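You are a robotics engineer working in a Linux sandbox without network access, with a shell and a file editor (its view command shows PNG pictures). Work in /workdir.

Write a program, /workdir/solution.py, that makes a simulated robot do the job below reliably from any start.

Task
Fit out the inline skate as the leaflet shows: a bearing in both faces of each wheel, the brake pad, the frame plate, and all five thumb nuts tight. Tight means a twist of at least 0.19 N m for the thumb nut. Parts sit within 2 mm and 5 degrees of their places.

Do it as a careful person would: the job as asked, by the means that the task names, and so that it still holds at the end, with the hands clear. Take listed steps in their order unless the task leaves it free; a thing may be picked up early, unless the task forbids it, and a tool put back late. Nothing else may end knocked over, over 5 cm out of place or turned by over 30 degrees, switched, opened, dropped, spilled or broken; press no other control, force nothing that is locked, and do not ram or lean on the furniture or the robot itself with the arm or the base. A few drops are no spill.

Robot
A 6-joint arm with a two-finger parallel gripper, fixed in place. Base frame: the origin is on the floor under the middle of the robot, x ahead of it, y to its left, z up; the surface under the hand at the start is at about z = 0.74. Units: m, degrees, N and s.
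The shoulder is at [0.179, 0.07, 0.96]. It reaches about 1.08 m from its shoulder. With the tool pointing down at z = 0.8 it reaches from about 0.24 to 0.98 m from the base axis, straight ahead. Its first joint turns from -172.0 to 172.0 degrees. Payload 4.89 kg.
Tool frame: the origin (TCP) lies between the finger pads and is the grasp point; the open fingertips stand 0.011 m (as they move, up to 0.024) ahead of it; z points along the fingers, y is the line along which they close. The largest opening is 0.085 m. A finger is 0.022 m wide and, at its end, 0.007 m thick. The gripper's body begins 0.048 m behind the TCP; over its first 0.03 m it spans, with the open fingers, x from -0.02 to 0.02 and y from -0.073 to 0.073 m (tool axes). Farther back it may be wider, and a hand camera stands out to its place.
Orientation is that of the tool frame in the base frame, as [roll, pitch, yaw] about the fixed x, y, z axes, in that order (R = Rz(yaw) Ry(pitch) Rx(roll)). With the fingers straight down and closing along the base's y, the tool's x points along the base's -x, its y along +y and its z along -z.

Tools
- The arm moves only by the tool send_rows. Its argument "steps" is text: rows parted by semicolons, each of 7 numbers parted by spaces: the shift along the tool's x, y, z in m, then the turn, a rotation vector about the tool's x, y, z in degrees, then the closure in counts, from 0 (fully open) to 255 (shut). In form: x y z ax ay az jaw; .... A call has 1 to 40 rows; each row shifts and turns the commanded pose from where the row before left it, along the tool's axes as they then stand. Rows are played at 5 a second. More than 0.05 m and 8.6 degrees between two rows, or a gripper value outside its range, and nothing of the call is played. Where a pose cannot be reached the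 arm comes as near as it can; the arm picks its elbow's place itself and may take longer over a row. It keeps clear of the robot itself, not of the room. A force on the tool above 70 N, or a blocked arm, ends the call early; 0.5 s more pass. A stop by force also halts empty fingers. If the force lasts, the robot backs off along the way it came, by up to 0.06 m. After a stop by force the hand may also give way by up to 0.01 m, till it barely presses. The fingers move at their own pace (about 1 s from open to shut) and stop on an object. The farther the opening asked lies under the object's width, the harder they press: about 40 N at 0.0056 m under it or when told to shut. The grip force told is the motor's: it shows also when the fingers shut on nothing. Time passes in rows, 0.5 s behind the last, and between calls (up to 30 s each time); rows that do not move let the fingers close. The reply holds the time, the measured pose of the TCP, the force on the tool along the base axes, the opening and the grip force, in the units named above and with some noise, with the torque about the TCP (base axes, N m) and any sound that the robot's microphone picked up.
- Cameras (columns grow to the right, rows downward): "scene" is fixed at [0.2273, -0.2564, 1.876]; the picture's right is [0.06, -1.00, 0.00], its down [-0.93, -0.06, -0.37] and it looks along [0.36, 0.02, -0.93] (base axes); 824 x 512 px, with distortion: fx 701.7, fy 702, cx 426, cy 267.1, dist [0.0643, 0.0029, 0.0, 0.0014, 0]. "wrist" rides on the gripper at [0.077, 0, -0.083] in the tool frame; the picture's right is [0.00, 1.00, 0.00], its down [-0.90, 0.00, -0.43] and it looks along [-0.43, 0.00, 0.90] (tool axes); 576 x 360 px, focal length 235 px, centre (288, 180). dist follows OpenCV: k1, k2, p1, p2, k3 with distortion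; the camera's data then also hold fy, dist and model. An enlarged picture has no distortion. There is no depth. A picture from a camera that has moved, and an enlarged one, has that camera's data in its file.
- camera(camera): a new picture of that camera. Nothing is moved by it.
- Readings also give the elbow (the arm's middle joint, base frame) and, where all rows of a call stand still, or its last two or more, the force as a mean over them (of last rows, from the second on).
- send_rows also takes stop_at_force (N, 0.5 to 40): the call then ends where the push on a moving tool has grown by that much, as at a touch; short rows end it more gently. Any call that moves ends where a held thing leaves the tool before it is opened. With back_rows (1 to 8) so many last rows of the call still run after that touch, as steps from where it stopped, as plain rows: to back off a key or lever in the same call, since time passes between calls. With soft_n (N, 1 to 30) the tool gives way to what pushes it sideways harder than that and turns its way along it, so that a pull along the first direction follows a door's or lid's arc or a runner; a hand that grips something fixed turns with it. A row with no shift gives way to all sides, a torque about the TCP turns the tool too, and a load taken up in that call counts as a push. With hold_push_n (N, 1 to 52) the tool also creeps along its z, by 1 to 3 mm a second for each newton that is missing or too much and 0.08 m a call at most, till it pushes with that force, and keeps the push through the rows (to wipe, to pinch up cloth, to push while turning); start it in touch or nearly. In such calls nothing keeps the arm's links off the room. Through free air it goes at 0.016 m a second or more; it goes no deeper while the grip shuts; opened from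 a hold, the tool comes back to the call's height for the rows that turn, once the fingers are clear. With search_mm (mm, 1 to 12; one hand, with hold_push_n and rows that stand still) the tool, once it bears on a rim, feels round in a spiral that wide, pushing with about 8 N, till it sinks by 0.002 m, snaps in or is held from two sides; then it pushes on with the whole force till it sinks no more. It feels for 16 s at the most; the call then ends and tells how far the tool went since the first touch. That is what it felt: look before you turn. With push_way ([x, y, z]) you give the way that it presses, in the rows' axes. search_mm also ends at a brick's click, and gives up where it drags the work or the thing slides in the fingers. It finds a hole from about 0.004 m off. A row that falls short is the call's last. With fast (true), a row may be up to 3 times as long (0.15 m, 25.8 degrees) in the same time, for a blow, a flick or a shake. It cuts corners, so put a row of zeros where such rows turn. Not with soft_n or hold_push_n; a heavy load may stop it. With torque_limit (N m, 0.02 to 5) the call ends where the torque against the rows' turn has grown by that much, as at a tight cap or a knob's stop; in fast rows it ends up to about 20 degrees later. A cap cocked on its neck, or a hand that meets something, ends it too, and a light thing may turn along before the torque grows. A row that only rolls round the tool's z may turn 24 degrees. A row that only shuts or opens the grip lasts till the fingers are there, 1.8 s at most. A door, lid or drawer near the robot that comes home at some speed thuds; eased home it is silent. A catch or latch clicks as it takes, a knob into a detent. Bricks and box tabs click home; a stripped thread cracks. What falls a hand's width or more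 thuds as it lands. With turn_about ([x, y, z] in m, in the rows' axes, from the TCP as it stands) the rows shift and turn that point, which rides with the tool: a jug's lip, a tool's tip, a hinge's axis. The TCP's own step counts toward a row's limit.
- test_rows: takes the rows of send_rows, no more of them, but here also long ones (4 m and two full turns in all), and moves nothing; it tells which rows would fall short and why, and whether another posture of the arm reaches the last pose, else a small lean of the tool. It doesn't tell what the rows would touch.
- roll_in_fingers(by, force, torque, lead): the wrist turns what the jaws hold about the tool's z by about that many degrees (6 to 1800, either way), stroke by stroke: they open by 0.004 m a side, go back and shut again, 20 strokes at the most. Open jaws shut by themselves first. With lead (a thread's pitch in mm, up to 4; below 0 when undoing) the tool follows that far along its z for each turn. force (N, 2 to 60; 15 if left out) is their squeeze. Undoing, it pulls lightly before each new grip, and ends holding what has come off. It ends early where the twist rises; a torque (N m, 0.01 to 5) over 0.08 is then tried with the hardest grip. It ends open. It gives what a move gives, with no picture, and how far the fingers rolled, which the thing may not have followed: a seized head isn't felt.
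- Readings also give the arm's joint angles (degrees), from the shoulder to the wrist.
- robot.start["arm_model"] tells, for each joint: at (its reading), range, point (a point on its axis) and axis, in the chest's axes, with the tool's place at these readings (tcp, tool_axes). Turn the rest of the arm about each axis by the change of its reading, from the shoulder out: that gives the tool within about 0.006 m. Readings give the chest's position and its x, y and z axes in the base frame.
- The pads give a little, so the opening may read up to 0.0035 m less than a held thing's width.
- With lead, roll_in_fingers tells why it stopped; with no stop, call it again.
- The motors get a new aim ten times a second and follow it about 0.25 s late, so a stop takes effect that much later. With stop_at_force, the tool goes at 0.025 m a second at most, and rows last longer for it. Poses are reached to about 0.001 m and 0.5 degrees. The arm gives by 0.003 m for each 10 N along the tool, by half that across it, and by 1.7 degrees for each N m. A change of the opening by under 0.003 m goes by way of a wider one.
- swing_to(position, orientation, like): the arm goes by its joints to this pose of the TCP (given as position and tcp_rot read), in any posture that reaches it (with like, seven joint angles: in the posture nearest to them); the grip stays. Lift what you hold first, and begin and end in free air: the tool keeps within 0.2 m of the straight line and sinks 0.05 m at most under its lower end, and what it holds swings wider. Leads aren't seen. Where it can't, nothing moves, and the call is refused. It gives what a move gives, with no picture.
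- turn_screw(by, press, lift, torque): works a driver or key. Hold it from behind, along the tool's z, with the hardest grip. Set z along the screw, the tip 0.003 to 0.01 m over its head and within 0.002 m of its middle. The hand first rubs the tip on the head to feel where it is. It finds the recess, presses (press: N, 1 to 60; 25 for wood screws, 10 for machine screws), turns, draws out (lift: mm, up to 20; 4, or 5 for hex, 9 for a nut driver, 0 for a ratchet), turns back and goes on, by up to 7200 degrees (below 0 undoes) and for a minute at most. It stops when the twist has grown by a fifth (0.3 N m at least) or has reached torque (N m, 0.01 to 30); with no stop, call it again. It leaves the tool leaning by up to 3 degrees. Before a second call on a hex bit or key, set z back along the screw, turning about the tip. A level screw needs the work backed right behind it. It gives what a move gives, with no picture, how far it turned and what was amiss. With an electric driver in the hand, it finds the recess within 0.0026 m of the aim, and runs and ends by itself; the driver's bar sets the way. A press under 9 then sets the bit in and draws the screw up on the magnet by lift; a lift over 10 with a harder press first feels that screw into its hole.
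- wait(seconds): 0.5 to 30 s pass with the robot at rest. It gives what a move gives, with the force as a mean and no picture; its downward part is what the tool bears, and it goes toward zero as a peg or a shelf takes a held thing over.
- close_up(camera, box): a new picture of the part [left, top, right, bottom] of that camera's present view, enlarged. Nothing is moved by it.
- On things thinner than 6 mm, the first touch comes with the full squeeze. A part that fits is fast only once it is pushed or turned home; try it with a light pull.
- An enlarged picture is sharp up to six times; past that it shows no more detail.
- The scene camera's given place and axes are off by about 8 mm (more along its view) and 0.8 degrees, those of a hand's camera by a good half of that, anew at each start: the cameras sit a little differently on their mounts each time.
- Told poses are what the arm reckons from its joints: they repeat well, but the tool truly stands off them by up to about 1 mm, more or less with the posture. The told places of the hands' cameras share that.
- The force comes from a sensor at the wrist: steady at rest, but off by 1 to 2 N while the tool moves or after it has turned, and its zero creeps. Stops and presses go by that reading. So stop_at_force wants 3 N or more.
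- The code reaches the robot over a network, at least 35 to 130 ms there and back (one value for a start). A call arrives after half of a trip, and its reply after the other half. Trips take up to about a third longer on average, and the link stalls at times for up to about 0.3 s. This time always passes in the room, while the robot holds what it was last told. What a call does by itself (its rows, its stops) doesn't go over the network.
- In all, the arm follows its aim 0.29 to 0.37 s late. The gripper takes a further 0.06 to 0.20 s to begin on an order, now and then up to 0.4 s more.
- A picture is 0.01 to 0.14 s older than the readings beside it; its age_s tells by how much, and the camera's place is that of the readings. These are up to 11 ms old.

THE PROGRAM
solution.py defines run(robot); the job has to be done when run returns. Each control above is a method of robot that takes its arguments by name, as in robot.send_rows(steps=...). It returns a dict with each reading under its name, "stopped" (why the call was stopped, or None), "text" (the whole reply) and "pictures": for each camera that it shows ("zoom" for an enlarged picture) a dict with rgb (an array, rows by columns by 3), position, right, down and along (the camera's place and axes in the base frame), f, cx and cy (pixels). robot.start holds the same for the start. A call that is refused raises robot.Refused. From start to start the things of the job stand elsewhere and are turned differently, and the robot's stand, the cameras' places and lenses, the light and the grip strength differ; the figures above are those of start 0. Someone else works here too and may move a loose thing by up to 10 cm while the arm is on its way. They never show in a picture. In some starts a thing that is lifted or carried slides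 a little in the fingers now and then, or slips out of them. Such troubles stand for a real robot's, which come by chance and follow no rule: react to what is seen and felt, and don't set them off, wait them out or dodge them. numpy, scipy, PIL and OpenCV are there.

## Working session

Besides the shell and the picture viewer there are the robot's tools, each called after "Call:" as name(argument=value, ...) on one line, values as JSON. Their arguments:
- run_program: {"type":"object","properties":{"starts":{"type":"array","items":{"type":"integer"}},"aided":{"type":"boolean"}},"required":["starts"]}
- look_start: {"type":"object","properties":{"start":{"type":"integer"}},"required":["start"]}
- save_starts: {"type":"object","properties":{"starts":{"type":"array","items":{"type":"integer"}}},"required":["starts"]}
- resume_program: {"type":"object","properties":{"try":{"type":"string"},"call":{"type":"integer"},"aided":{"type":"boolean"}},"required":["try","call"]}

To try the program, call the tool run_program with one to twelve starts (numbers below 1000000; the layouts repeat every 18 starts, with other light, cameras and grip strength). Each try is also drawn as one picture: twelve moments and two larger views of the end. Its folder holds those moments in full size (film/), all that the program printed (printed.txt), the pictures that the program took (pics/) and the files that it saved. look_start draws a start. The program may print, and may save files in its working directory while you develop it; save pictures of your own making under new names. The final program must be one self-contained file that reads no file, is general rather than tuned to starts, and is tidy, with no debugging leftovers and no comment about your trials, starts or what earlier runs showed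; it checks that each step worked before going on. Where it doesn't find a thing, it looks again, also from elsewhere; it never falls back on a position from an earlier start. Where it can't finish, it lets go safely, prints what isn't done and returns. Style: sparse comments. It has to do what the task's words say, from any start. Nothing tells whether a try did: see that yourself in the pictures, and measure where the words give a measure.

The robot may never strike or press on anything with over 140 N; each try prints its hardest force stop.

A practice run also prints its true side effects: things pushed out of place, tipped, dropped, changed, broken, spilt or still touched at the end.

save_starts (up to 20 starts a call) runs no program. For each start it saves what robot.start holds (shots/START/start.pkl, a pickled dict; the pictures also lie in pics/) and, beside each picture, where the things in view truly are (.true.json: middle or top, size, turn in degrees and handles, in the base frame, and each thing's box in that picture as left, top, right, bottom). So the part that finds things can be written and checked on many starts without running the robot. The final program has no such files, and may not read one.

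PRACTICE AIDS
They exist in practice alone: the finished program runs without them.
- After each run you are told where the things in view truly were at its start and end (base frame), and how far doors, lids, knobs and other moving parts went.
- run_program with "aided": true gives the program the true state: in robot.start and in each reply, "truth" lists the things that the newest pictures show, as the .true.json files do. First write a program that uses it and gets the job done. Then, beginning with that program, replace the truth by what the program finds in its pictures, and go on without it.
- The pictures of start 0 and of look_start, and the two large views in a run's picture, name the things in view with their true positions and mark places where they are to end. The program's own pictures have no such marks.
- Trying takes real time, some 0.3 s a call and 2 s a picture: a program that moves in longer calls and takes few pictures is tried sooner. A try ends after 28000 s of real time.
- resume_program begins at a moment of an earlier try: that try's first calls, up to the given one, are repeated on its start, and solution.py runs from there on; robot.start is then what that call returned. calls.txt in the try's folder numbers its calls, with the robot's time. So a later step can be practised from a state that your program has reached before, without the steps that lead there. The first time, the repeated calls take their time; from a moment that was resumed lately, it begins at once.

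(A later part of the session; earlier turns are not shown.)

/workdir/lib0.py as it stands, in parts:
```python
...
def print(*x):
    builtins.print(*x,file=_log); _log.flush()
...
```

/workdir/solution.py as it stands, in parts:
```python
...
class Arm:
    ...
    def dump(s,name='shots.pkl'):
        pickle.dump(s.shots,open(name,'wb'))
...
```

View /workdir/view/b.png

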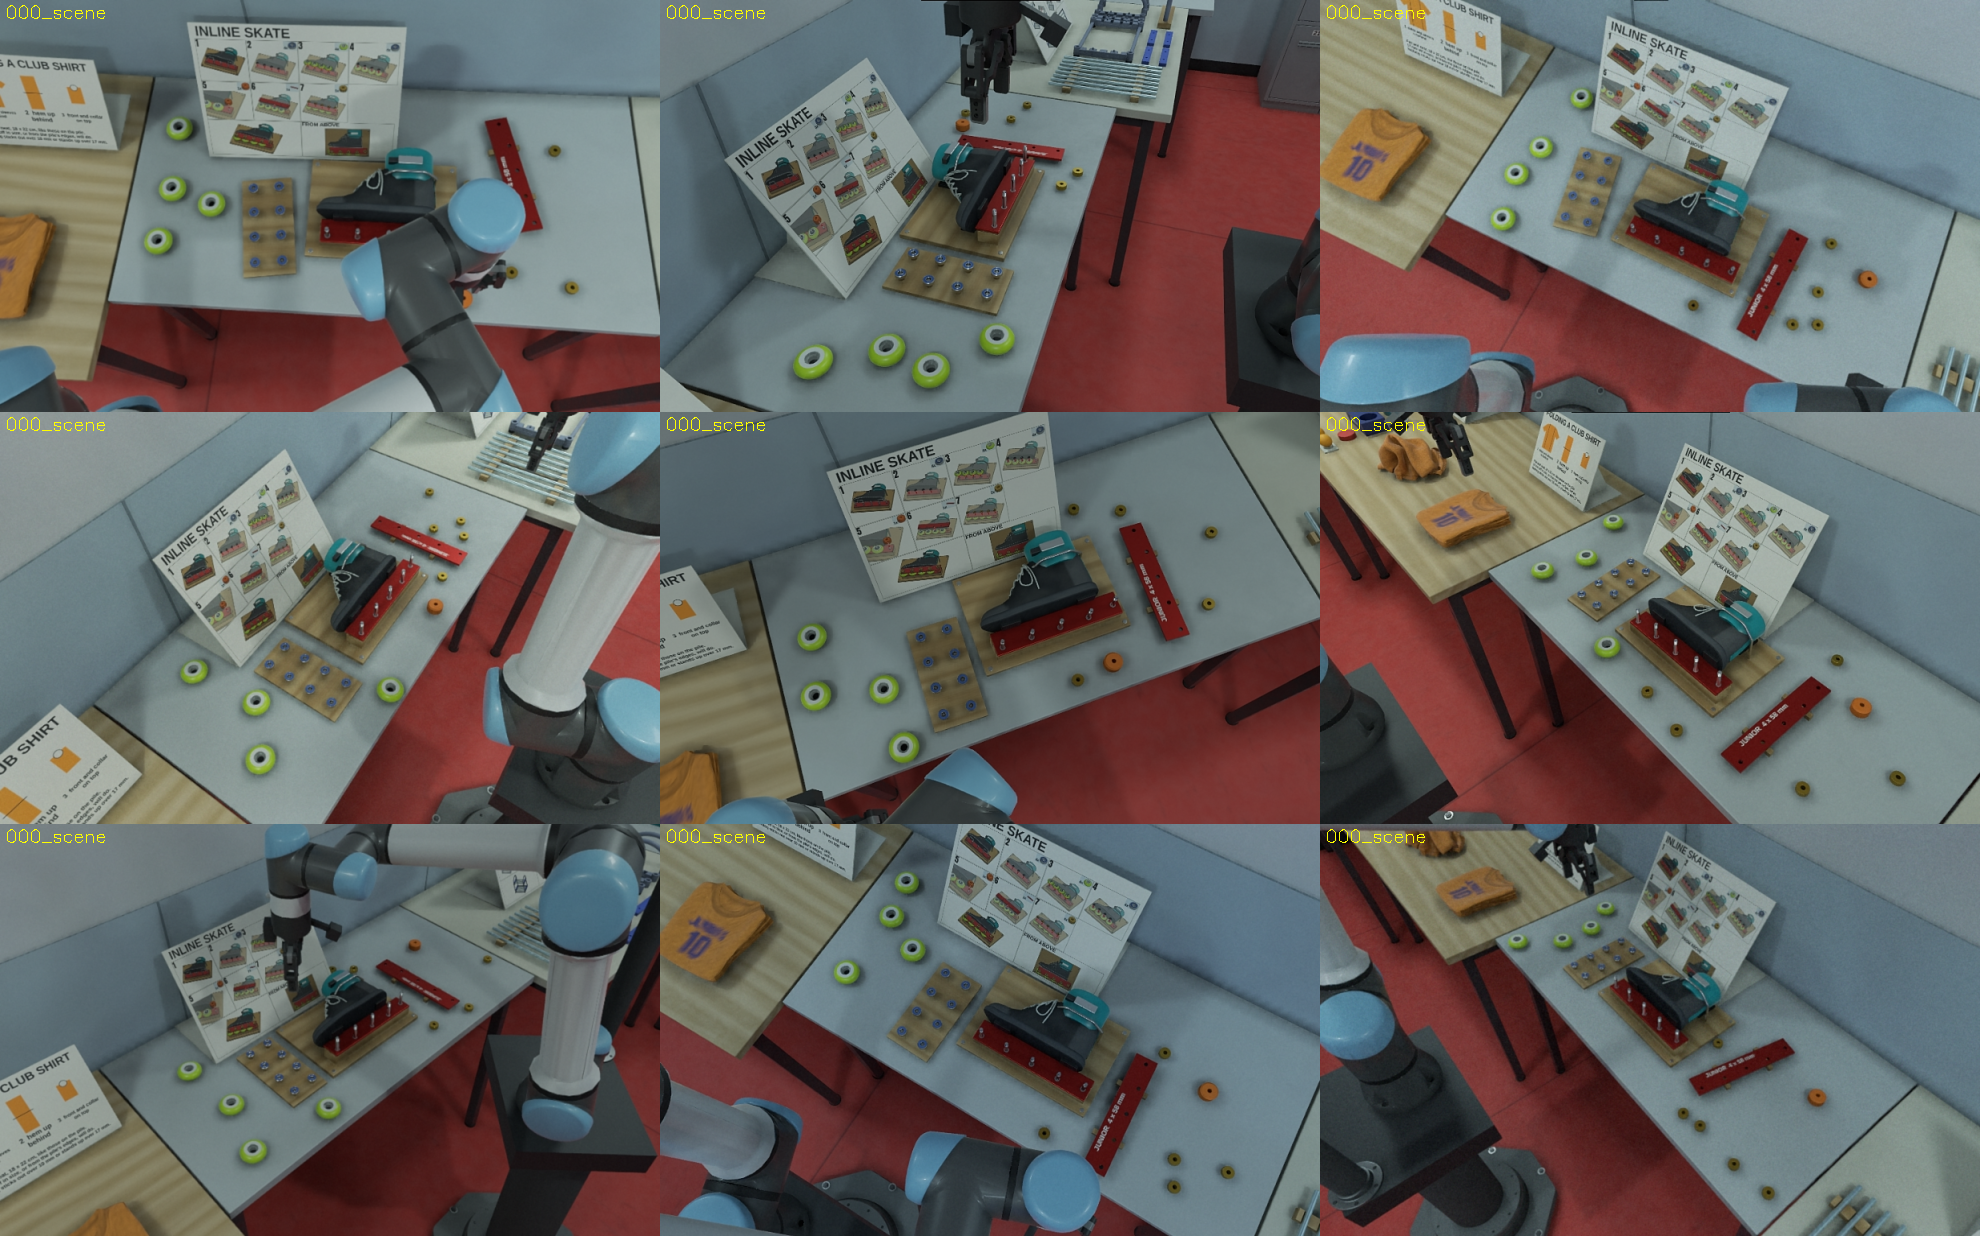

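View /workdir/view/a.png

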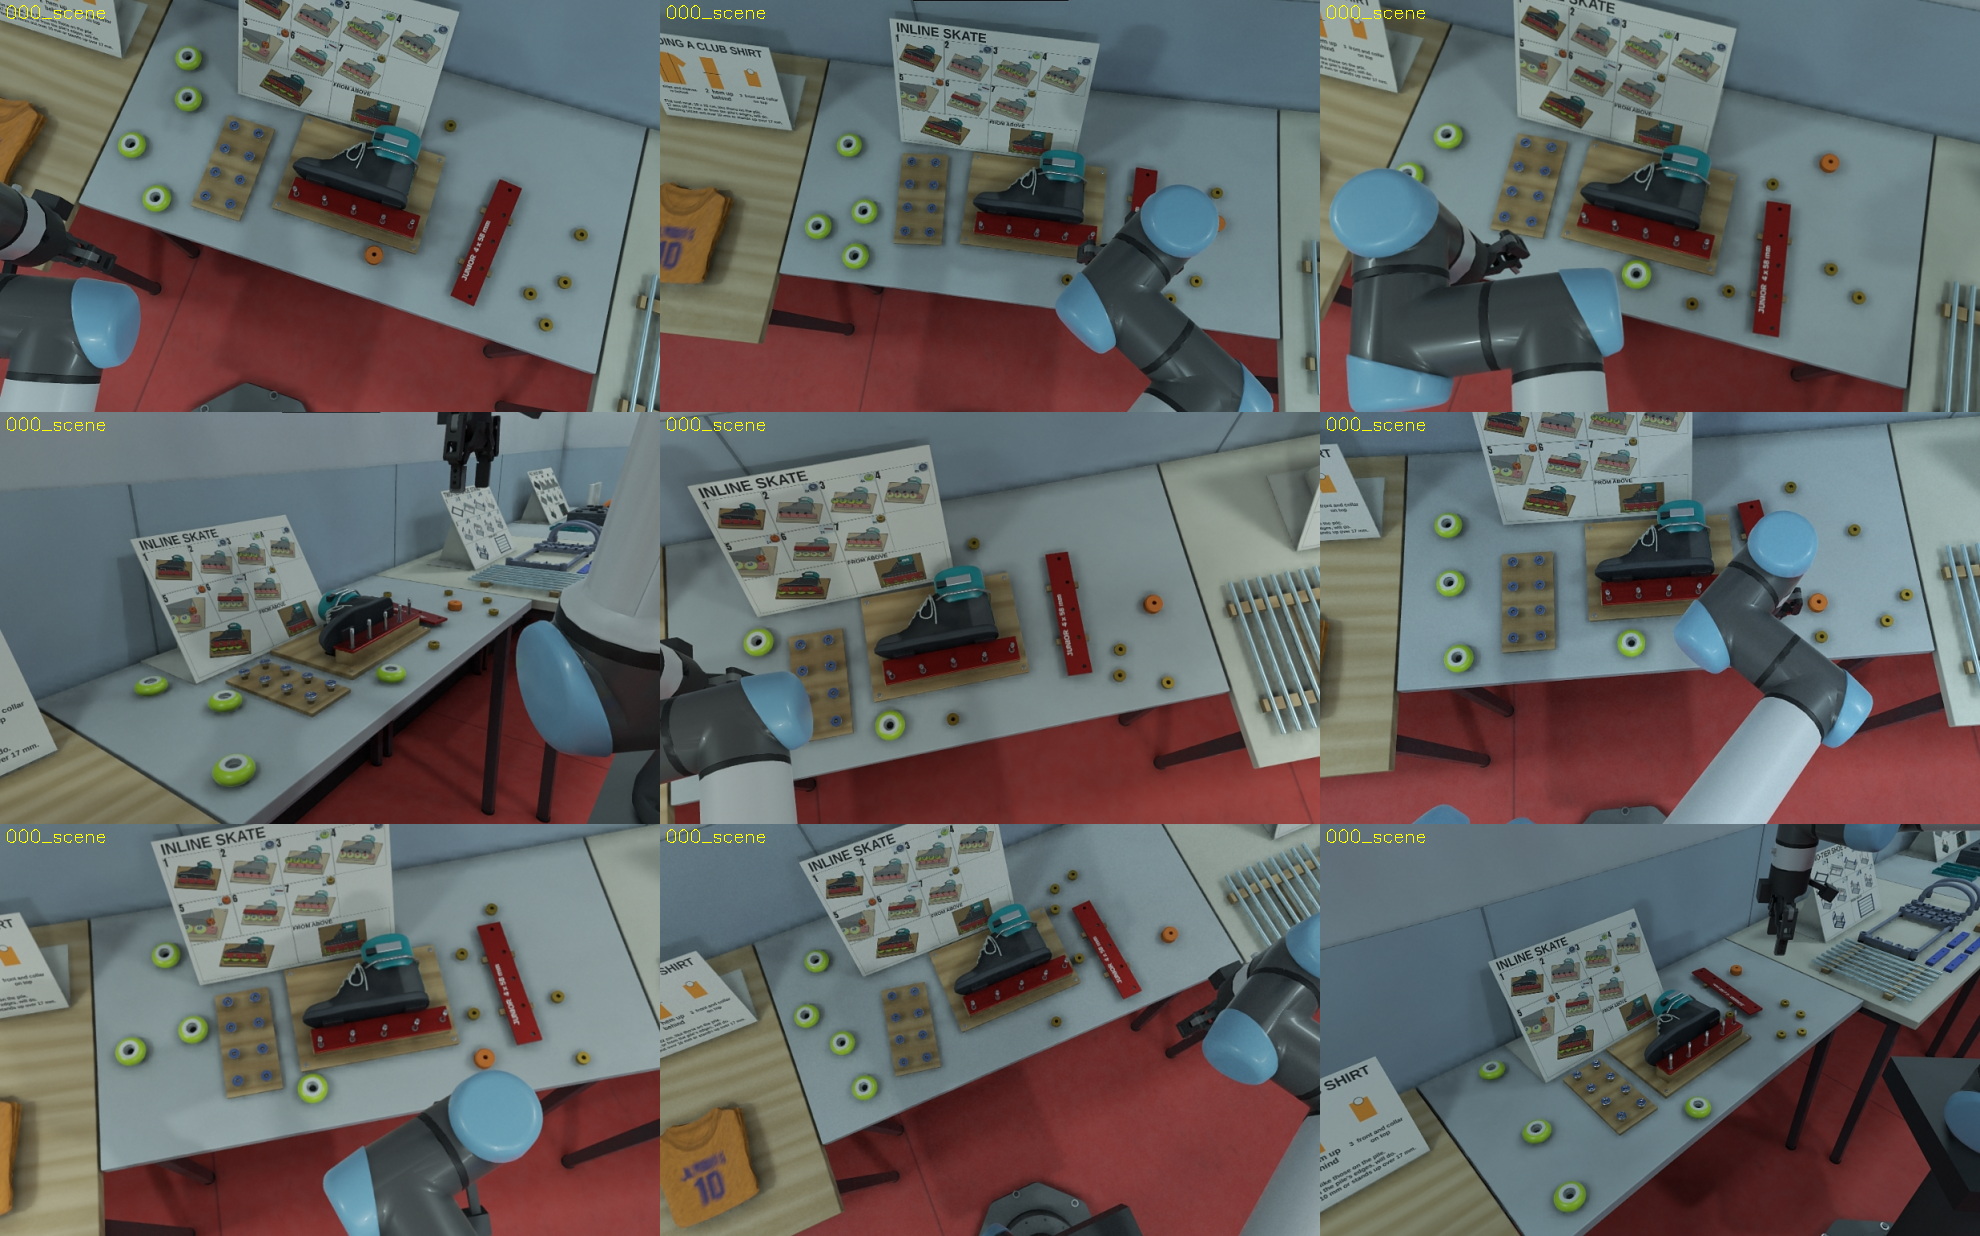

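```bash
cd /workdir; cat runs/013_start14/log.txt | cut -c1-220; echo; cat runs/011_start14/log.txt | cut -c1-220; tail -n 30 runs/011_start14/solution.py; sed -n '/^def run/,$p' runs/009_start14/solution.py
```

```text
plate 246.7 [ 745.  -374.7  765.1] cmdz 765.0 F [0.0, 1.3, -0.6] M [-0.25, -0.01, -0.02] op 0.05 32.3 ['mean force: [-0.22, 1.45, -0.68]']
     [0.728, -0.377, 0.755] 8.0 0 [0.752, 0.758]
 248.2 [ 745.  -375.5  789.2] cmdz 790.0 F [-0.3, 1.4, -2.9] M [-0.23, -0.07, -0.05] op 0.05 33.1 []
     [0.728, -0.378, 0.779] 8.0 0 [0.776, 0.783]
 249.7 [ 744.8 -375.3  819.7] cmdz 820.0 F [-0.6, 1.1, -3.8] M [-0.21, -0.1, -0.06] op 0.05 32.1 []
     [0.727, -0.378, 0.81] 8.0 0 [0.807, 0.813]
 251.6 [ 745.  -375.6  859.6] cmdz 860.0 F [0.0, 0.8, -3.1] M [-0.16, -0.02, -0.07] op 0.05 32.9 []
     [0.728, -0.378, 0.85] 8.0 0 [0.847, 0.853]
 253.5 [ 745.4 -375.6  899.7] cmdz 900.0 F [-0.7, 0.4, -3.0] M [-0.1, -0.13, -0.05] op 0.05 32.2 []
     [0.728, -0.378, 0.89] 8.0 0 [0.887, 0.893]
 255.0 [ 695.7 -375.   899.6] cmdz 900.0 F [-0.3, 1.1, -3.6] M [-0.19, -0.06, -0.06] op 0.05 33.0 []
     [0.678, -0.378, 0.885] 8.0 5 [0.871, 0.899]
 256.4 [ 645. -376.  900.] cmdz 900.0 F [-0.3, 0.9, -3.2] M [-0.16, -0.06, -0.06] op 0.05 32.5 []
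     [0.627, -0.378, 0.885] 8.0 5 [0.871, 0.899]
 257.9 [ 595.2 -375.7  899.9] cmdz 900.0 F [0.2, 1.1, -3.1] M [-0.19, 0.01, -0.06] op 0.05 33.1 []
     [0.577, -0.378, 0.885] 8.0 5 [0.871, 0.899]
 259.4 [ 644.9 -374.9  899.6] cmdz 900.0 F [-0.8, 1.1, -2.4] M [-0.21, -0.14, -0.05] op 0.05 32.5 []
     [0.627, -0.378, 0.885] 8.0 5 [0.87, 0.899]
 260.9 [ 695.1 -374.7  899.6] cmdz 900.0 F [-0.3, 1.4, -3.0] M [-0.24, -0.06, -0.06] op 0.05 32.6 []
     [0.677, -0.378, 0.885] 8.0 5 [0.87, 0.899]
 262.4 [ 745.3 -375.   899.6] cmdz 900.0 F [-0.7, 0.8, -3.0] M [-0.17, -0.13, -0.06] op 0.05 32.8 []
     [0.727, -0.378, 0.885] 8.0 5 [0.871, 0.899]

plate 246.5 [ 745.1 -375.   772.8] cmdz 772.5 F [-0.3, 1.5, -0.4] M [-0.26, -0.04, -0.03] op 0.05 32.3 ['mean force: [-0.3, 1.46, -0.7]']
hover 257.8 [ 654.8 -175.8  836.6] cmdz 854.7 F [-0.5, 3.9, -3.3] M [-0.73, -0.14, -0.34] op 0.0 26.5 ['mean force: [-0.24, 3.77, -3.53]']
plate down, hole z 809.1 260.1 [ 655.2 -176.   831.8] cmdz 831.8 F [-1.1, -0.6, 0.4] M [0.07, -0.18, 0.03] op 0.0 26.6 ['stopped in row 9: force; ']
press 806.2 270.1 [ 650.2 -129.1  829.4] cmdz 830.0 F [0.4, 0.1, 0.6] M [-0.01, 0.08, 0.0] op 0.0 26.0 []
press 805.3 276.0 [ 649.8 -253.3  828.5] cmdz 830.0 F [0.0, -0.4, 0.7] M [0.06, -0.01, 0.02] op 0.0 25.6 []
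press 805.0 282.3 [649.8 -67.1 828.2] cmdz 830.0 F [-0.2, 0.4, 0.4] M [-0.06, -0.02, 0.02] op 0.0 25.6 []
nut 292.4 [ 567.9 -613.8  763.7] cmdz 765.7 F [-0.4, 0.4, 0.5] M [-0.08, -0.03, 0.01] op 0.0241 10.3 ['mean force: [-0.43, 0.32, 0.46]']
nut bottom 822.2 301.8 [ 650.1 -161.   847.9] cmdz 847.9 F [-0.4, -0.5, 0.5] M [0.04, -0.09, 0.01] op 0.0241 9.5 ['stopped in row 12: force; ']
roll 321.6 [ 649.5 -160.9  846.9] cmdz 847.9 F [-0.8, 2.1, -1.9] M [-0.46, -0.07, -0.15] op 0.0371 0.0 ['mean force: [-0.78, 2.37, -1.97]', 'fingers rolled: 360.0', 'strokes: 3']
[179.8, 0.3, -0.1]
roll 372.7 [ 649.3 -161.1  844.4] cmdz 847.9 F [-1.4, 2.5, -2.2] M [-0.5, -0.17, -0.17] op 0.0371 0.1 ['mean force: [-1.46, 2.52, -2.33]', 'fingers rolled: 720.0', 'strokes: 5']
[-179.7, -0.1, -0.1]
roll 434.9 [ 649.6 -160.7  841.8] cmdz 847.9 F [-1.0, 2.5, -2.1] M [-0.51, -0.1, -0.16] op 0.0371 0.1 ['mean force: [-1.01, 2.56, -2.12]', 'fingers rolled: 900.0', 'strokes: 6']
[179.2, -0.5, -0.4]
roll 460.4 [ 649.7 -160.9  841.7] cmdz 847.9 F [-0.7, 1.5, -2.0] M [-0.36, -0.07, -0.15] op 0.0371 0.0 ['mean force: [-0.64, 1.78, -1.94]', 'fingers rolled: 131.0', 'strokes: 3', 'stopped: the twist at the wrist rose to 
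[179.5, 0.0, 59.7]
    a.p=a.p-e
def ramp(a,depth,n,tag):
    for i in range(n):
        mv(a,a.p-[0,0,depth/n],step=0.002,hold=1); brief(a,tag)
off=np.array([.0005,.0004,0])
ST=[np.array([x,y,0])+off for x,y in ((.6495,-.0374),(.6495,-.0994),(.6495,-.1614),(.6495,-.2234),(.6575,-.2804))]
Z=lambda z:np.array([0,0,z])
TIP=0.0232
def run(robot):
    a=Arm(robot); a.R=down(45); a.jaw=jawfor(0.043)
    u=np.array([np.cos(.14),np.sin(.14),0])
    P=np.array([0.7275,-0.3775,0])+0.0175*u
    mv(a,P+Z(0.92),down(8),jawfor(0.07)); fine(a,P+Z(0.80)); mv(a,P+Z(0.7525+0.02),step=0.01); grip(a,255); brief(a,'plate')
    mv(a,P+Z(0.80),step=0.01); mv(a,P+Z(0.90),step=0.02); a.pic()
    R=down(-90)@Rot.from_euler('x',-16,degrees=True).as_matrix()
    h=np.array([0.015,-0.011,0.0205])
    mv(a,P+Z(0.90)+[-.15,0,0],down(-20),step=0.02)
    mv(a,ST[2]+Z(0.88)-down(-90)@h-[.03,0,0],down(-90),step=0.02)
    fine(a,ST[2]+Z(0.85)-R@h,R); fine(a,ST[2]+Z(0.832)-R@h); a.pic(); brief(a,'hover')
    touch(a,a.p[2]-0.012,4,step=0.001); brief(a,'plate down, hole z %.1f'%((a.r['position'][2]+(R@h)[2])*1000))
    a.pic(); a.pic([330,180,530,305],'scene'); grip(a,jawfor(0.056)); a.pic(); mv(a,a.p+Z(0.05)); a.pic()
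    for k in (1,3,0):
        Q=ST[k]+[0,-.03,0]
        mv(a,Q+Z(0.87),down(0),255); touch(a,0.83,8);brief(a,'press %.1f'%(a.r['position'][2]*1000-23.2)); mv(a,Q+Z(0.87))
    N=np.array([.568,-.614,0]); S=ST[2]
    mv(a,N+Z(0.88),down(0),jawfor(0.045)); fine(a,N+Z(0.80)); mv(a,N+Z(0.7425+TIP),step=0.01); grip(a,jawfor(0.021)); brief(a,'nut')
    mv(a,N+Z(0.88),step=0.02); fine(a,S+Z(0.88)); fine(a,S+Z(0.835+TIP)); zoom_at(a,S+Z(0.835),3)
    touch(a,0.82+TIP,4,step=0.001); brief(a,'nut bottom %.1f'%(a.r['position'][2]*1000-23.2-2.5)); zoom_at(a,S+Z(0.835),3)
    for by in (360,720,1800,1800):
        a.take(robot.roll_in_fingers(by=by,force=15,torque=0.25,lead=1.25)); brief(a,'roll'); print(a.r['tcp_rot']); zoom_at(a,S+Z(0.83),3)
def run(robot):
    a=Arm(robot)
    off=np.array([.0005,.0004,0])
    ST=[np.array([.6492,y,0])+off for y in (-.0374,-.0994,-.1614,-.2234)]
    Z=lambda z:np.array([0,0,z])
    TIP=0.0232
    def bearing(B,S,zend):
        B=np.array([*B,0])+off
        mv(a,B+Z(0.9),down(0),jawfor(0.036))
        fine(a,B+Z(0.80)); mv(a,B+Z(0.756+TIP),step=0.01); brief(a,'at bearing')
        grip(a,255); brief(a,'grip')
        mv(a,B+Z(0.80),step=0.005);brief(a,'lifted')
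        mv(a,B+Z(0.88))
        fine(a,S+Z(0.88)); fine(a,S+Z(0.832+TIP)); brief(a,'hover')
        zoom_at(a,S+Z(0.835),3)
        a.send(a.rows(S+Z(0.829+TIP)))
        touch(a,zend+TIP,4);brief(a,'down')
        zoom_at(a,S+Z(zend),3)
        grip(a,jawfor(0.03)); brief(a,'open')
        zoom_at(a,S+Z(zend),3)
    def press(S,z0,w,depth=0.012,n=6):
        mv(a,S+Z(z0+TIP)); grip(a,jawfor(w))
        touch(a,z0-0.02+TIP,4); brief(a,'touch tip z %.1f'%(a.r['position'][2]*1000-23.2))
        ramp(a,depth,n,'press')
        mv(a,S+Z(z0+TIP)); zoom_at(a,S+Z(z0-.005),3)
        mv(a,S+Z(0.9))
    mv(a,[0.6,0.1,0.95],down(0))
    bearing([.5864,.1096],ST[1],0.7875)
    press(ST[1],0.803,0.012,0.004,2)
    W=np.array([.56,-.076,0])
    mv(a,W+Z(0.9),down(0),0)
    mv(a,W+Z(0.747+.0184),step=0.02); grip(a,255); brief(a,'wheel')
    mv(a,W+Z(0.88)); 
    R=down(40);S=ST[1]
    fine(a,S+Z(0.88),R); fine(a,S+Z(0.842+0.0184)); zoom_at(a,S+Z(0.84),2)
    touch(a,0.790+0.0184,5); brief(a,'wheel down, bottom %.1f'%(a.r['position'][2]*1000-18.4-7))
    zoom_at(a,S+Z(0.81),2)
    grip(a,jawfor(0.063)); brief(a,'open')
    zoom_at(a,S+Z(0.81),2)
    mv(a,S+Z(0.86)); mv(a,S+Z(0.86),down(0))
    press(S,0.822,0.024,0.014,7)
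    bearing([.5865,.1656],ST[1],0.8095)
    press(S,0.822,0.012,0.014,7)
```

```bash
cd /workdir; cat > t5.py <<'E'
import pickle,json,numpy as np
np.set_printoptions(precision=3,suppress=True,linewidth=200)
for s in range(18):
    st=pickle.load(open(f'shots/{s}/start.pkl','rb'))
    T=json.load(open(f'shots/{s}/pics/000_scene.true.json'))['things']
    j=st['arm_model']
    if s==0: print(st.keys()); print(j)
    sh=np.array(j['joints'][0]['point'] if 'joints' in j else [0,0,0])
    P=np.array([t['centre'] for t in T if any(k in t['name'] for k in ('bearing','wheel','pad','plate','nut'))])
    print(s,st['position'],st['joint angles'],st['chest position'],sh,'x',P[:,0].min(),P[:,0].max(),'y',P[:,1].min(),P[:,1].max(), {t['name'] for t in T}-{'ball bearing','skate wheel','brake pad','outer frame plate','thumb nut'})
E
python3 t5.py
```

```text
dict_keys(['stopped', 'text', 'time_s', 'position', 'tcp_rot', 'wrist_force', 'moment', 'opening', 'gripper_force', 'joint angles', 'elbow', 'chest position', 'chest axes', 'pictures', 'arm_model'])
{'at': [-59.61, 5.02, 0.0, 96.85, 101.92, 89.98, -59.66], 'range': [[-170.0, 170.0], [-95.0, 112.0], [0.0, 0.0], [2.0, 164.0], [-66.0, 273.0], [-170.0, 170.0], [-175.0, 175.0]], 'point': [[0.06, 0.0, 0.0], [0.179, 0.0698, 0.0], [0.179, 0.0698, 0.0], [0.0849, -0.0286, 0.4234], [0.2789, -0.3595, 0.3427], [0.3885, -0.2952, 0.3427], [0.4391, -0.3815, 0.2428]], 'axis': [[0.0, 0.0, 1.0], [0.8626, 0.5059, 0.0], [0.0, 0.0, 0.0], [0.8626, 0.5059, 0.0], [-0.8626, -0.5059, 0.0], [-0.5059, 0.8626, -0.0009], [0.0008, -0.0005, -1.0]], 'slides': [False, False, False, False, False, False, False], 'tcp': [0.4393, -0.3816, 0.1008], 'tool_axes': [[-1.0, -0.0009, -0.0008], [-0.0009, 1.0, -0.0005], [0.0008, -0.0005, -1.0]]}
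0 [0.439, -0.3816, 1.0608] [-59.6, 5.0, 0.0, 96.9, 101.9, 90.0, -59.7] [-0.0001, 0.0001, 0.96] [0 0 0] x 0.492 0.851 y -0.677 0.171 set()
1 [0.5589, 0.0451, 1.1248] [-10.4, -1.2, 0.0, 93.9, 92.8, 90.0, -10.4] [0.0001, -0.0, 0.9601] [0 0 0] x 0.518 0.852 y -0.579 0.272 set()
2 [0.3975, -0.4291, 1.0804] [-66.0, 5.7, 0.0, 93.2, 98.8, 90.0, -66.0] [-0.0001, -0.0001, 0.9598] [0 0 0] x 0.5 0.876 y -0.519 0.35 set()
3 [0.3927, -0.4838, 1.0417] [-68.7, 12.3, 0.0, 91.3, 103.6, 90.0, -68.8] [-0.0001, -0.0001, 0.9598] [0 0 0] x 0.431 0.816 y -0.608 0.307 set()
4 [0.4396, 0.3315, 1.08] [25.7, -0.2, 0.0, 99.4, 99.3, 90.0, 25.8] [0.0, 0.0002, 0.9599] [0 0 0] x 0.587 0.868 y -0.514 0.393 set()
5 [0.4893, 0.2315, 1.0828] [12.4, -2.5, 0.0, 101.3, 98.8, 90.0, 12.3] [0.0, -0.0001, 0.96] [0 0 0] x 0.568 0.92 y -0.621 0.242 set()
6 [0.6257, -0.1053, 1.0711] [-24.0, 9.9, 0.0, 89.7, 99.6, 90.0, -24.0] [0.0001, 0.0001, 0.96] [0 0 0] x 0.091 0.903 y -0.666 0.111 set()
7 [0.3477, -0.4036, 1.0648] [-70.3, -1.0, 0.0, 102.5, 101.6, 89.9, -70.3] [0.0, -0.0001, 0.9601] [0 0 0] x 0.493 0.853 y -0.631 0.233 set()
8 [0.5968, 0.0751, 1.0451] [-6.4, 6.1, 0.0, 98.0, 104.1, 90.0, -6.4] [0.0002, -0.0002, 0.9599] [0 0 0] x 0.495 0.798 y -0.587 0.336 set()
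9 [0.3783, 0.2125, 1.1244] [13.3, -18.2, 0.0, 107.8, 89.5, 90.1, 13.2] [-0.0, 0.0001, 0.9601] [0 0 0] x 0.558 0.886 y -0.569 0.394 set()
10 [0.5948, -0.2363, 1.093] [-37.1, 10.8, 0.0, 85.5, 96.3, 90.0, -37.2] [0.0001, -0.0001, 0.96] [0 0 0] x 0.607 0.869 y -0.512 0.387 set()
11 [0.557, -0.0608, 1.1208] [-22.5, -1.2, 0.0, 94.4, 93.2, 90.0, -22.5] [0.0001, 0.0002, 0.9599] [0 0 0] x 0.419 1.009 y -0.748 0.037 set()
12 [0.4275, -0.1976, 1.1061] [-46.9, -13.0, 0.0, 106.8, 93.7, 90.1, -47.1] [0.0001, 0.0, 0.96] [0 0 0] x 0.54 0.901 y -0.665 0.191 set()
13 [0.5351, 0.1662, 1.0942] [3.9, -0.5, 0.0, 97.7, 97.1, 90.1, 3.9] [0.0001, -0.0, 0.9599] [0 0 0] x 0.489 0.871 y -0.599 0.34 set()
14 [0.515, -0.2694, 1.0271] [-45.3, 5.0, 0.0, 102.0, 106.9, 90.0, -45.4] [-0.0002, -0.0001, 0.9601] [0 0 0] x 0.555 0.856 y -0.614 0.307 set()
15 [0.3169, -0.3126, 1.06] [-69.9, -14.1, 0.0, 114.4, 100.3, 90.0, -70.0] [0.0, -0.0002, 0.9599] [0 0 0] x 0.525 0.869 y -0.603 0.185 set()
16 [0.4243, -0.4175, 1.0869] [-62.9, 6.6, 0.0, 91.2, 97.8, 90.0, -62.9] [-0.0001, 0.0, 0.9602] [0 0 0] x 0.597 0.979 y -0.617 0.291 set()
17 [0.4671, -0.2728, 1.065] [-49.7, -1.7, 0.0, 103.2, 101.5, 90.0, -49.8] [0.0, 0.0001, 0.96] [0 0 0] x 0.382 1.111 y -0.673 0.143 set()
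```

```bash
cd /workdir; cat > t5.py <<'E'
import pickle,json,numpy as np
np.set_printoptions(precision=3,suppress=True,linewidth=200)
for s in range(18):
    st=pickle.load(open(f'shots/{s}/start.pkl','rb'))
    T=json.load(open(f'shots/{s}/pics/000_scene.true.json'))['things']
    j=st['arm_model']
    sh=np.array(j['point'][0])
    o=[(round(np.hypot(*(np.array(t['centre'])-sh)[:2]),2),t['name'][-5:],t['centre'][:2]) for t in T]
    o.sort()
    print(s,sh,o[0],o[-2:])
E
python3 t5.py
```

```text
0 [0.06 0.   0.  ] (np.float64(0.48), 'aring', [0.541, -0.04]) [(np.float64(0.92), 'plate', [0.778, -0.58]), (np.float64(1.03), 'b nut', [0.84, -0.677])]
1 [0.06 0.   0.  ] (np.float64(0.48), 'wheel', [0.518, 0.142]) [(np.float64(0.92), 'e pad', [0.832, -0.499]), (np.float64(0.98), 'b nut', [0.852, -0.572])]
2 [0.06 0.   0.  ] (np.float64(0.49), 'b nut', [0.509, -0.184]) [(np.float64(0.85), 'e pad', [0.737, -0.519]), (np.float64(0.87), 'wheel', [0.876, 0.307])]
3 [0.06 0.   0.  ] (np.float64(0.37), 'wheel', [0.431, 0.033]) [(np.float64(0.79), 'wheel', [0.816, 0.235]), (np.float64(0.86), 'b nut', [0.67, -0.608])]
4 [0.06 0.   0.  ] (np.float64(0.57), 'aring', [0.617, 0.11]) [(np.float64(0.89), 'wheel', [0.868, 0.371]), (np.float64(0.9), 'b nut', [0.802, -0.514])]
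5 [0.06 0.   0.  ] (np.float64(0.52), 'wheel', [0.568, -0.124]) [(np.float64(0.99), 'b nut', [0.92, -0.487]), (np.float64(0.99), 'e pad', [0.849, -0.591])]
6 [0.06 0.   0.  ] (np.float64(0.38), 'b nut', [0.283, -0.302]) [(np.float64(0.72), 'wheel', [0.783, -0.016]), (np.float64(0.85), 'wheel', [0.903, -0.119])]
7 [0.06 0.   0.  ] (np.float64(0.47), 'aring', [0.524, -0.031]) [(np.float64(0.83), 'wheel', [0.853, 0.233]), (np.float64(0.92), 'e pad', [0.75, -0.611])]
8 [0.06 0.   0.  ] (np.float64(0.52), 'aring', [0.57, 0.076]) [(np.float64(0.8), 'wheel', [0.798, 0.306]), (np.float64(0.92), 'e pad', [0.771, -0.587])]
9 [0.06 0.   0.  ] (np.float64(0.55), 'aring', [0.593, 0.142]) [(np.float64(0.9), 'b nut', [0.76, -0.569]), (np.float64(0.9), 'wheel', [0.886, 0.358])]
10 [0.06 0.   0.  ] (np.float64(0.59), 'b nut', [0.614, -0.192]) [(np.float64(0.88), 'wheel', [0.869, 0.358]), (np.float64(0.89), 'e pad', [0.785, -0.512])]
11 [0.06 0.   0.  ] (np.float64(0.51), 'b nut', [0.437, -0.34]) [(np.float64(0.91), 'wheel', [0.965, 0.028]), (np.float64(0.95), 'wheel', [1.009, -0.078])]
12 [0.06 0.   0.  ] (np.float64(0.53), 'wheel', [0.56, -0.19]) [(np.float64(0.87), 'e pad', [0.643, -0.652]), (np.float64(0.87), 'plate', [0.743, -0.535])]
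13 [0.06 0.   0.  ] (np.float64(0.45), 'wheel', [0.513, -0.015]) [(np.float64(0.85), 'b nut', [0.871, -0.251]), (np.float64(0.85), 'e pad', [0.657, -0.599])]
14 [0.06 0.   0.  ] (np.float64(0.51), 'wheel', [0.56, -0.076]) [(np.float64(0.85), 'wheel', [0.856, 0.307]), (np.float64(0.93), 'b nut', [0.779, -0.583])]
15 [0.06 0.   0.  ] (np.float64(0.49), 'wheel', [0.528, -0.157]) [(np.float64(0.85), 'plate', [0.676, -0.589]), (np.float64(0.99), 'b nut', [0.85, -0.603])]
16 [0.06 0.   0.  ] (np.float64(0.58), 'aring', [0.639, 0.061]) [(np.float64(0.95), 'wheel', [0.979, 0.224]), (np.float64(1.0), 'b nut', [0.941, -0.469])]
17 [0.06 0.   0.  ] (np.float64(0.47), 'b nut', [0.382, -0.349]) [(np.float64(0.9), 'wheel', [0.959, -0.002]), (np.float64(1.07), 'wheel', [1.111, -0.18])]
```

```bash
cd /workdir; mkdir -p src; cat > src/a_head.py <<'E'
"""Fits out the inline skate: bearings, wheels, brake pad, frame plate and thumb nuts."""
from dataclasses import dataclass

import cv2
import numpy as np
from scipy import ndimage
from scipy.optimize import least_squares
from scipy.spatial.transform import Rotation

MM = 0.001
UP = np.array([0.0, 0.0, 1.0])
MAX_OPENING = 0.0853
CAMERA_IN_TOOL = np.array([0.077, 0.0, -0.083])
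CAMERA_PITCH = 25.5


class Trouble(Exception):
    """A step that could not be completed."""


def turn(axis, degrees):
    return Rotation.from_euler(axis, degrees, degrees=True).as_matrix()


def heading(degrees):
    return turn("z", degrees)[:, 0]


def bearing_of(vector):
    return np.degrees(np.arctan2(vector[1], vector[0]))


def wrap(degrees):
    return (degrees + 180) % 360 - 180


def at_height(point, z):
    return np.array([point[0], point[1], z])


def flat_distance(a, b):
    return float(np.hypot(a[0] - b[0], a[1] - b[1]))


def down(yaw, lean=0.0):
    """Tool pointing down, the camera looking toward `yaw`; `lean` tips the fingers that way."""
    return turn("z", 180 + yaw) @ turn("x", 180) @ turn("y", -lean)


E
cat > src/exp_survey.py <<'E'
import pickle
class Arm:
    def __init__(s, robot):
        s.robot=robot; s.r=robot.start; s.jaw=0
        s.p=np.array(s.r['position']); s.R=Rotation.from_euler('xyz', s.r['tcp_rot'], degrees=True).as_matrix()
    def go(s,p,R):
        rv=Rotation.from_matrix(s.R.T@R).as_rotvec()
        n=int(max(1,np.ceil(np.linalg.norm(p-s.p)/.048),np.ceil(np.degrees(np.linalg.norm(rv))/8.3)))
        out=[];Rc=s.R
        for i in range(n):
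            d=Rc.T@(p-s.p)/n
            out.append(' '.join('%.6f'%v for v in [*d,*np.degrees(rv/n)])+' %d'%s.jaw)
            Rc=Rc@Rotation.from_rotvec(rv/n).as_matrix()
        s.p,s.R=p,R
        s.r=s.robot.send_rows(steps='; '.join(out+['0 0 0 0 0 0 %d'%s.jaw]*2))
def run(robot):
    a=Arm(robot); a.jaw=255
    O=np.array([.06,0,0])
    az=[-65,-35,-5,25]
    if bearing_of(a.p-O)>-20: az=az[::-1]
    a.go(at_height(a.p,1.14),a.R)
    S=[]
    for z in az:
        R=down(z,-15)
        a.go(at_height(O+0.58*heading(z),1.26)-R@CAMERA_IN_TOOL,R)
        c=robot.camera(camera='wrist')['pictures']['wrist']
        S.append(dict(c,reply={k:v for k,v in a.r.items() if k!='pictures'},cmd=(a.p,a.R)))
    pickle.dump(S,open('survey.pkl','wb'))
E
cat src/a_head.py src/exp_survey.py > solution.py; python3 -c "
from solution import *
print(down(0), down(0,20)[:,2], down(30)@CAMERA_IN_TOOL)"
```

```text
[[-1.00000000e+00  1.22464680e-16  1.49975978e-32]
 [ 1.22464680e-16  1.00000000e+00  1.22464680e-16]
 [ 0.00000000e+00  1.22464680e-16 -1.00000000e+00]] [ 3.42020143e-01  7.31937686e-17 -9.39692621e-01] [-0.06668396 -0.0385      0.083     ]
```

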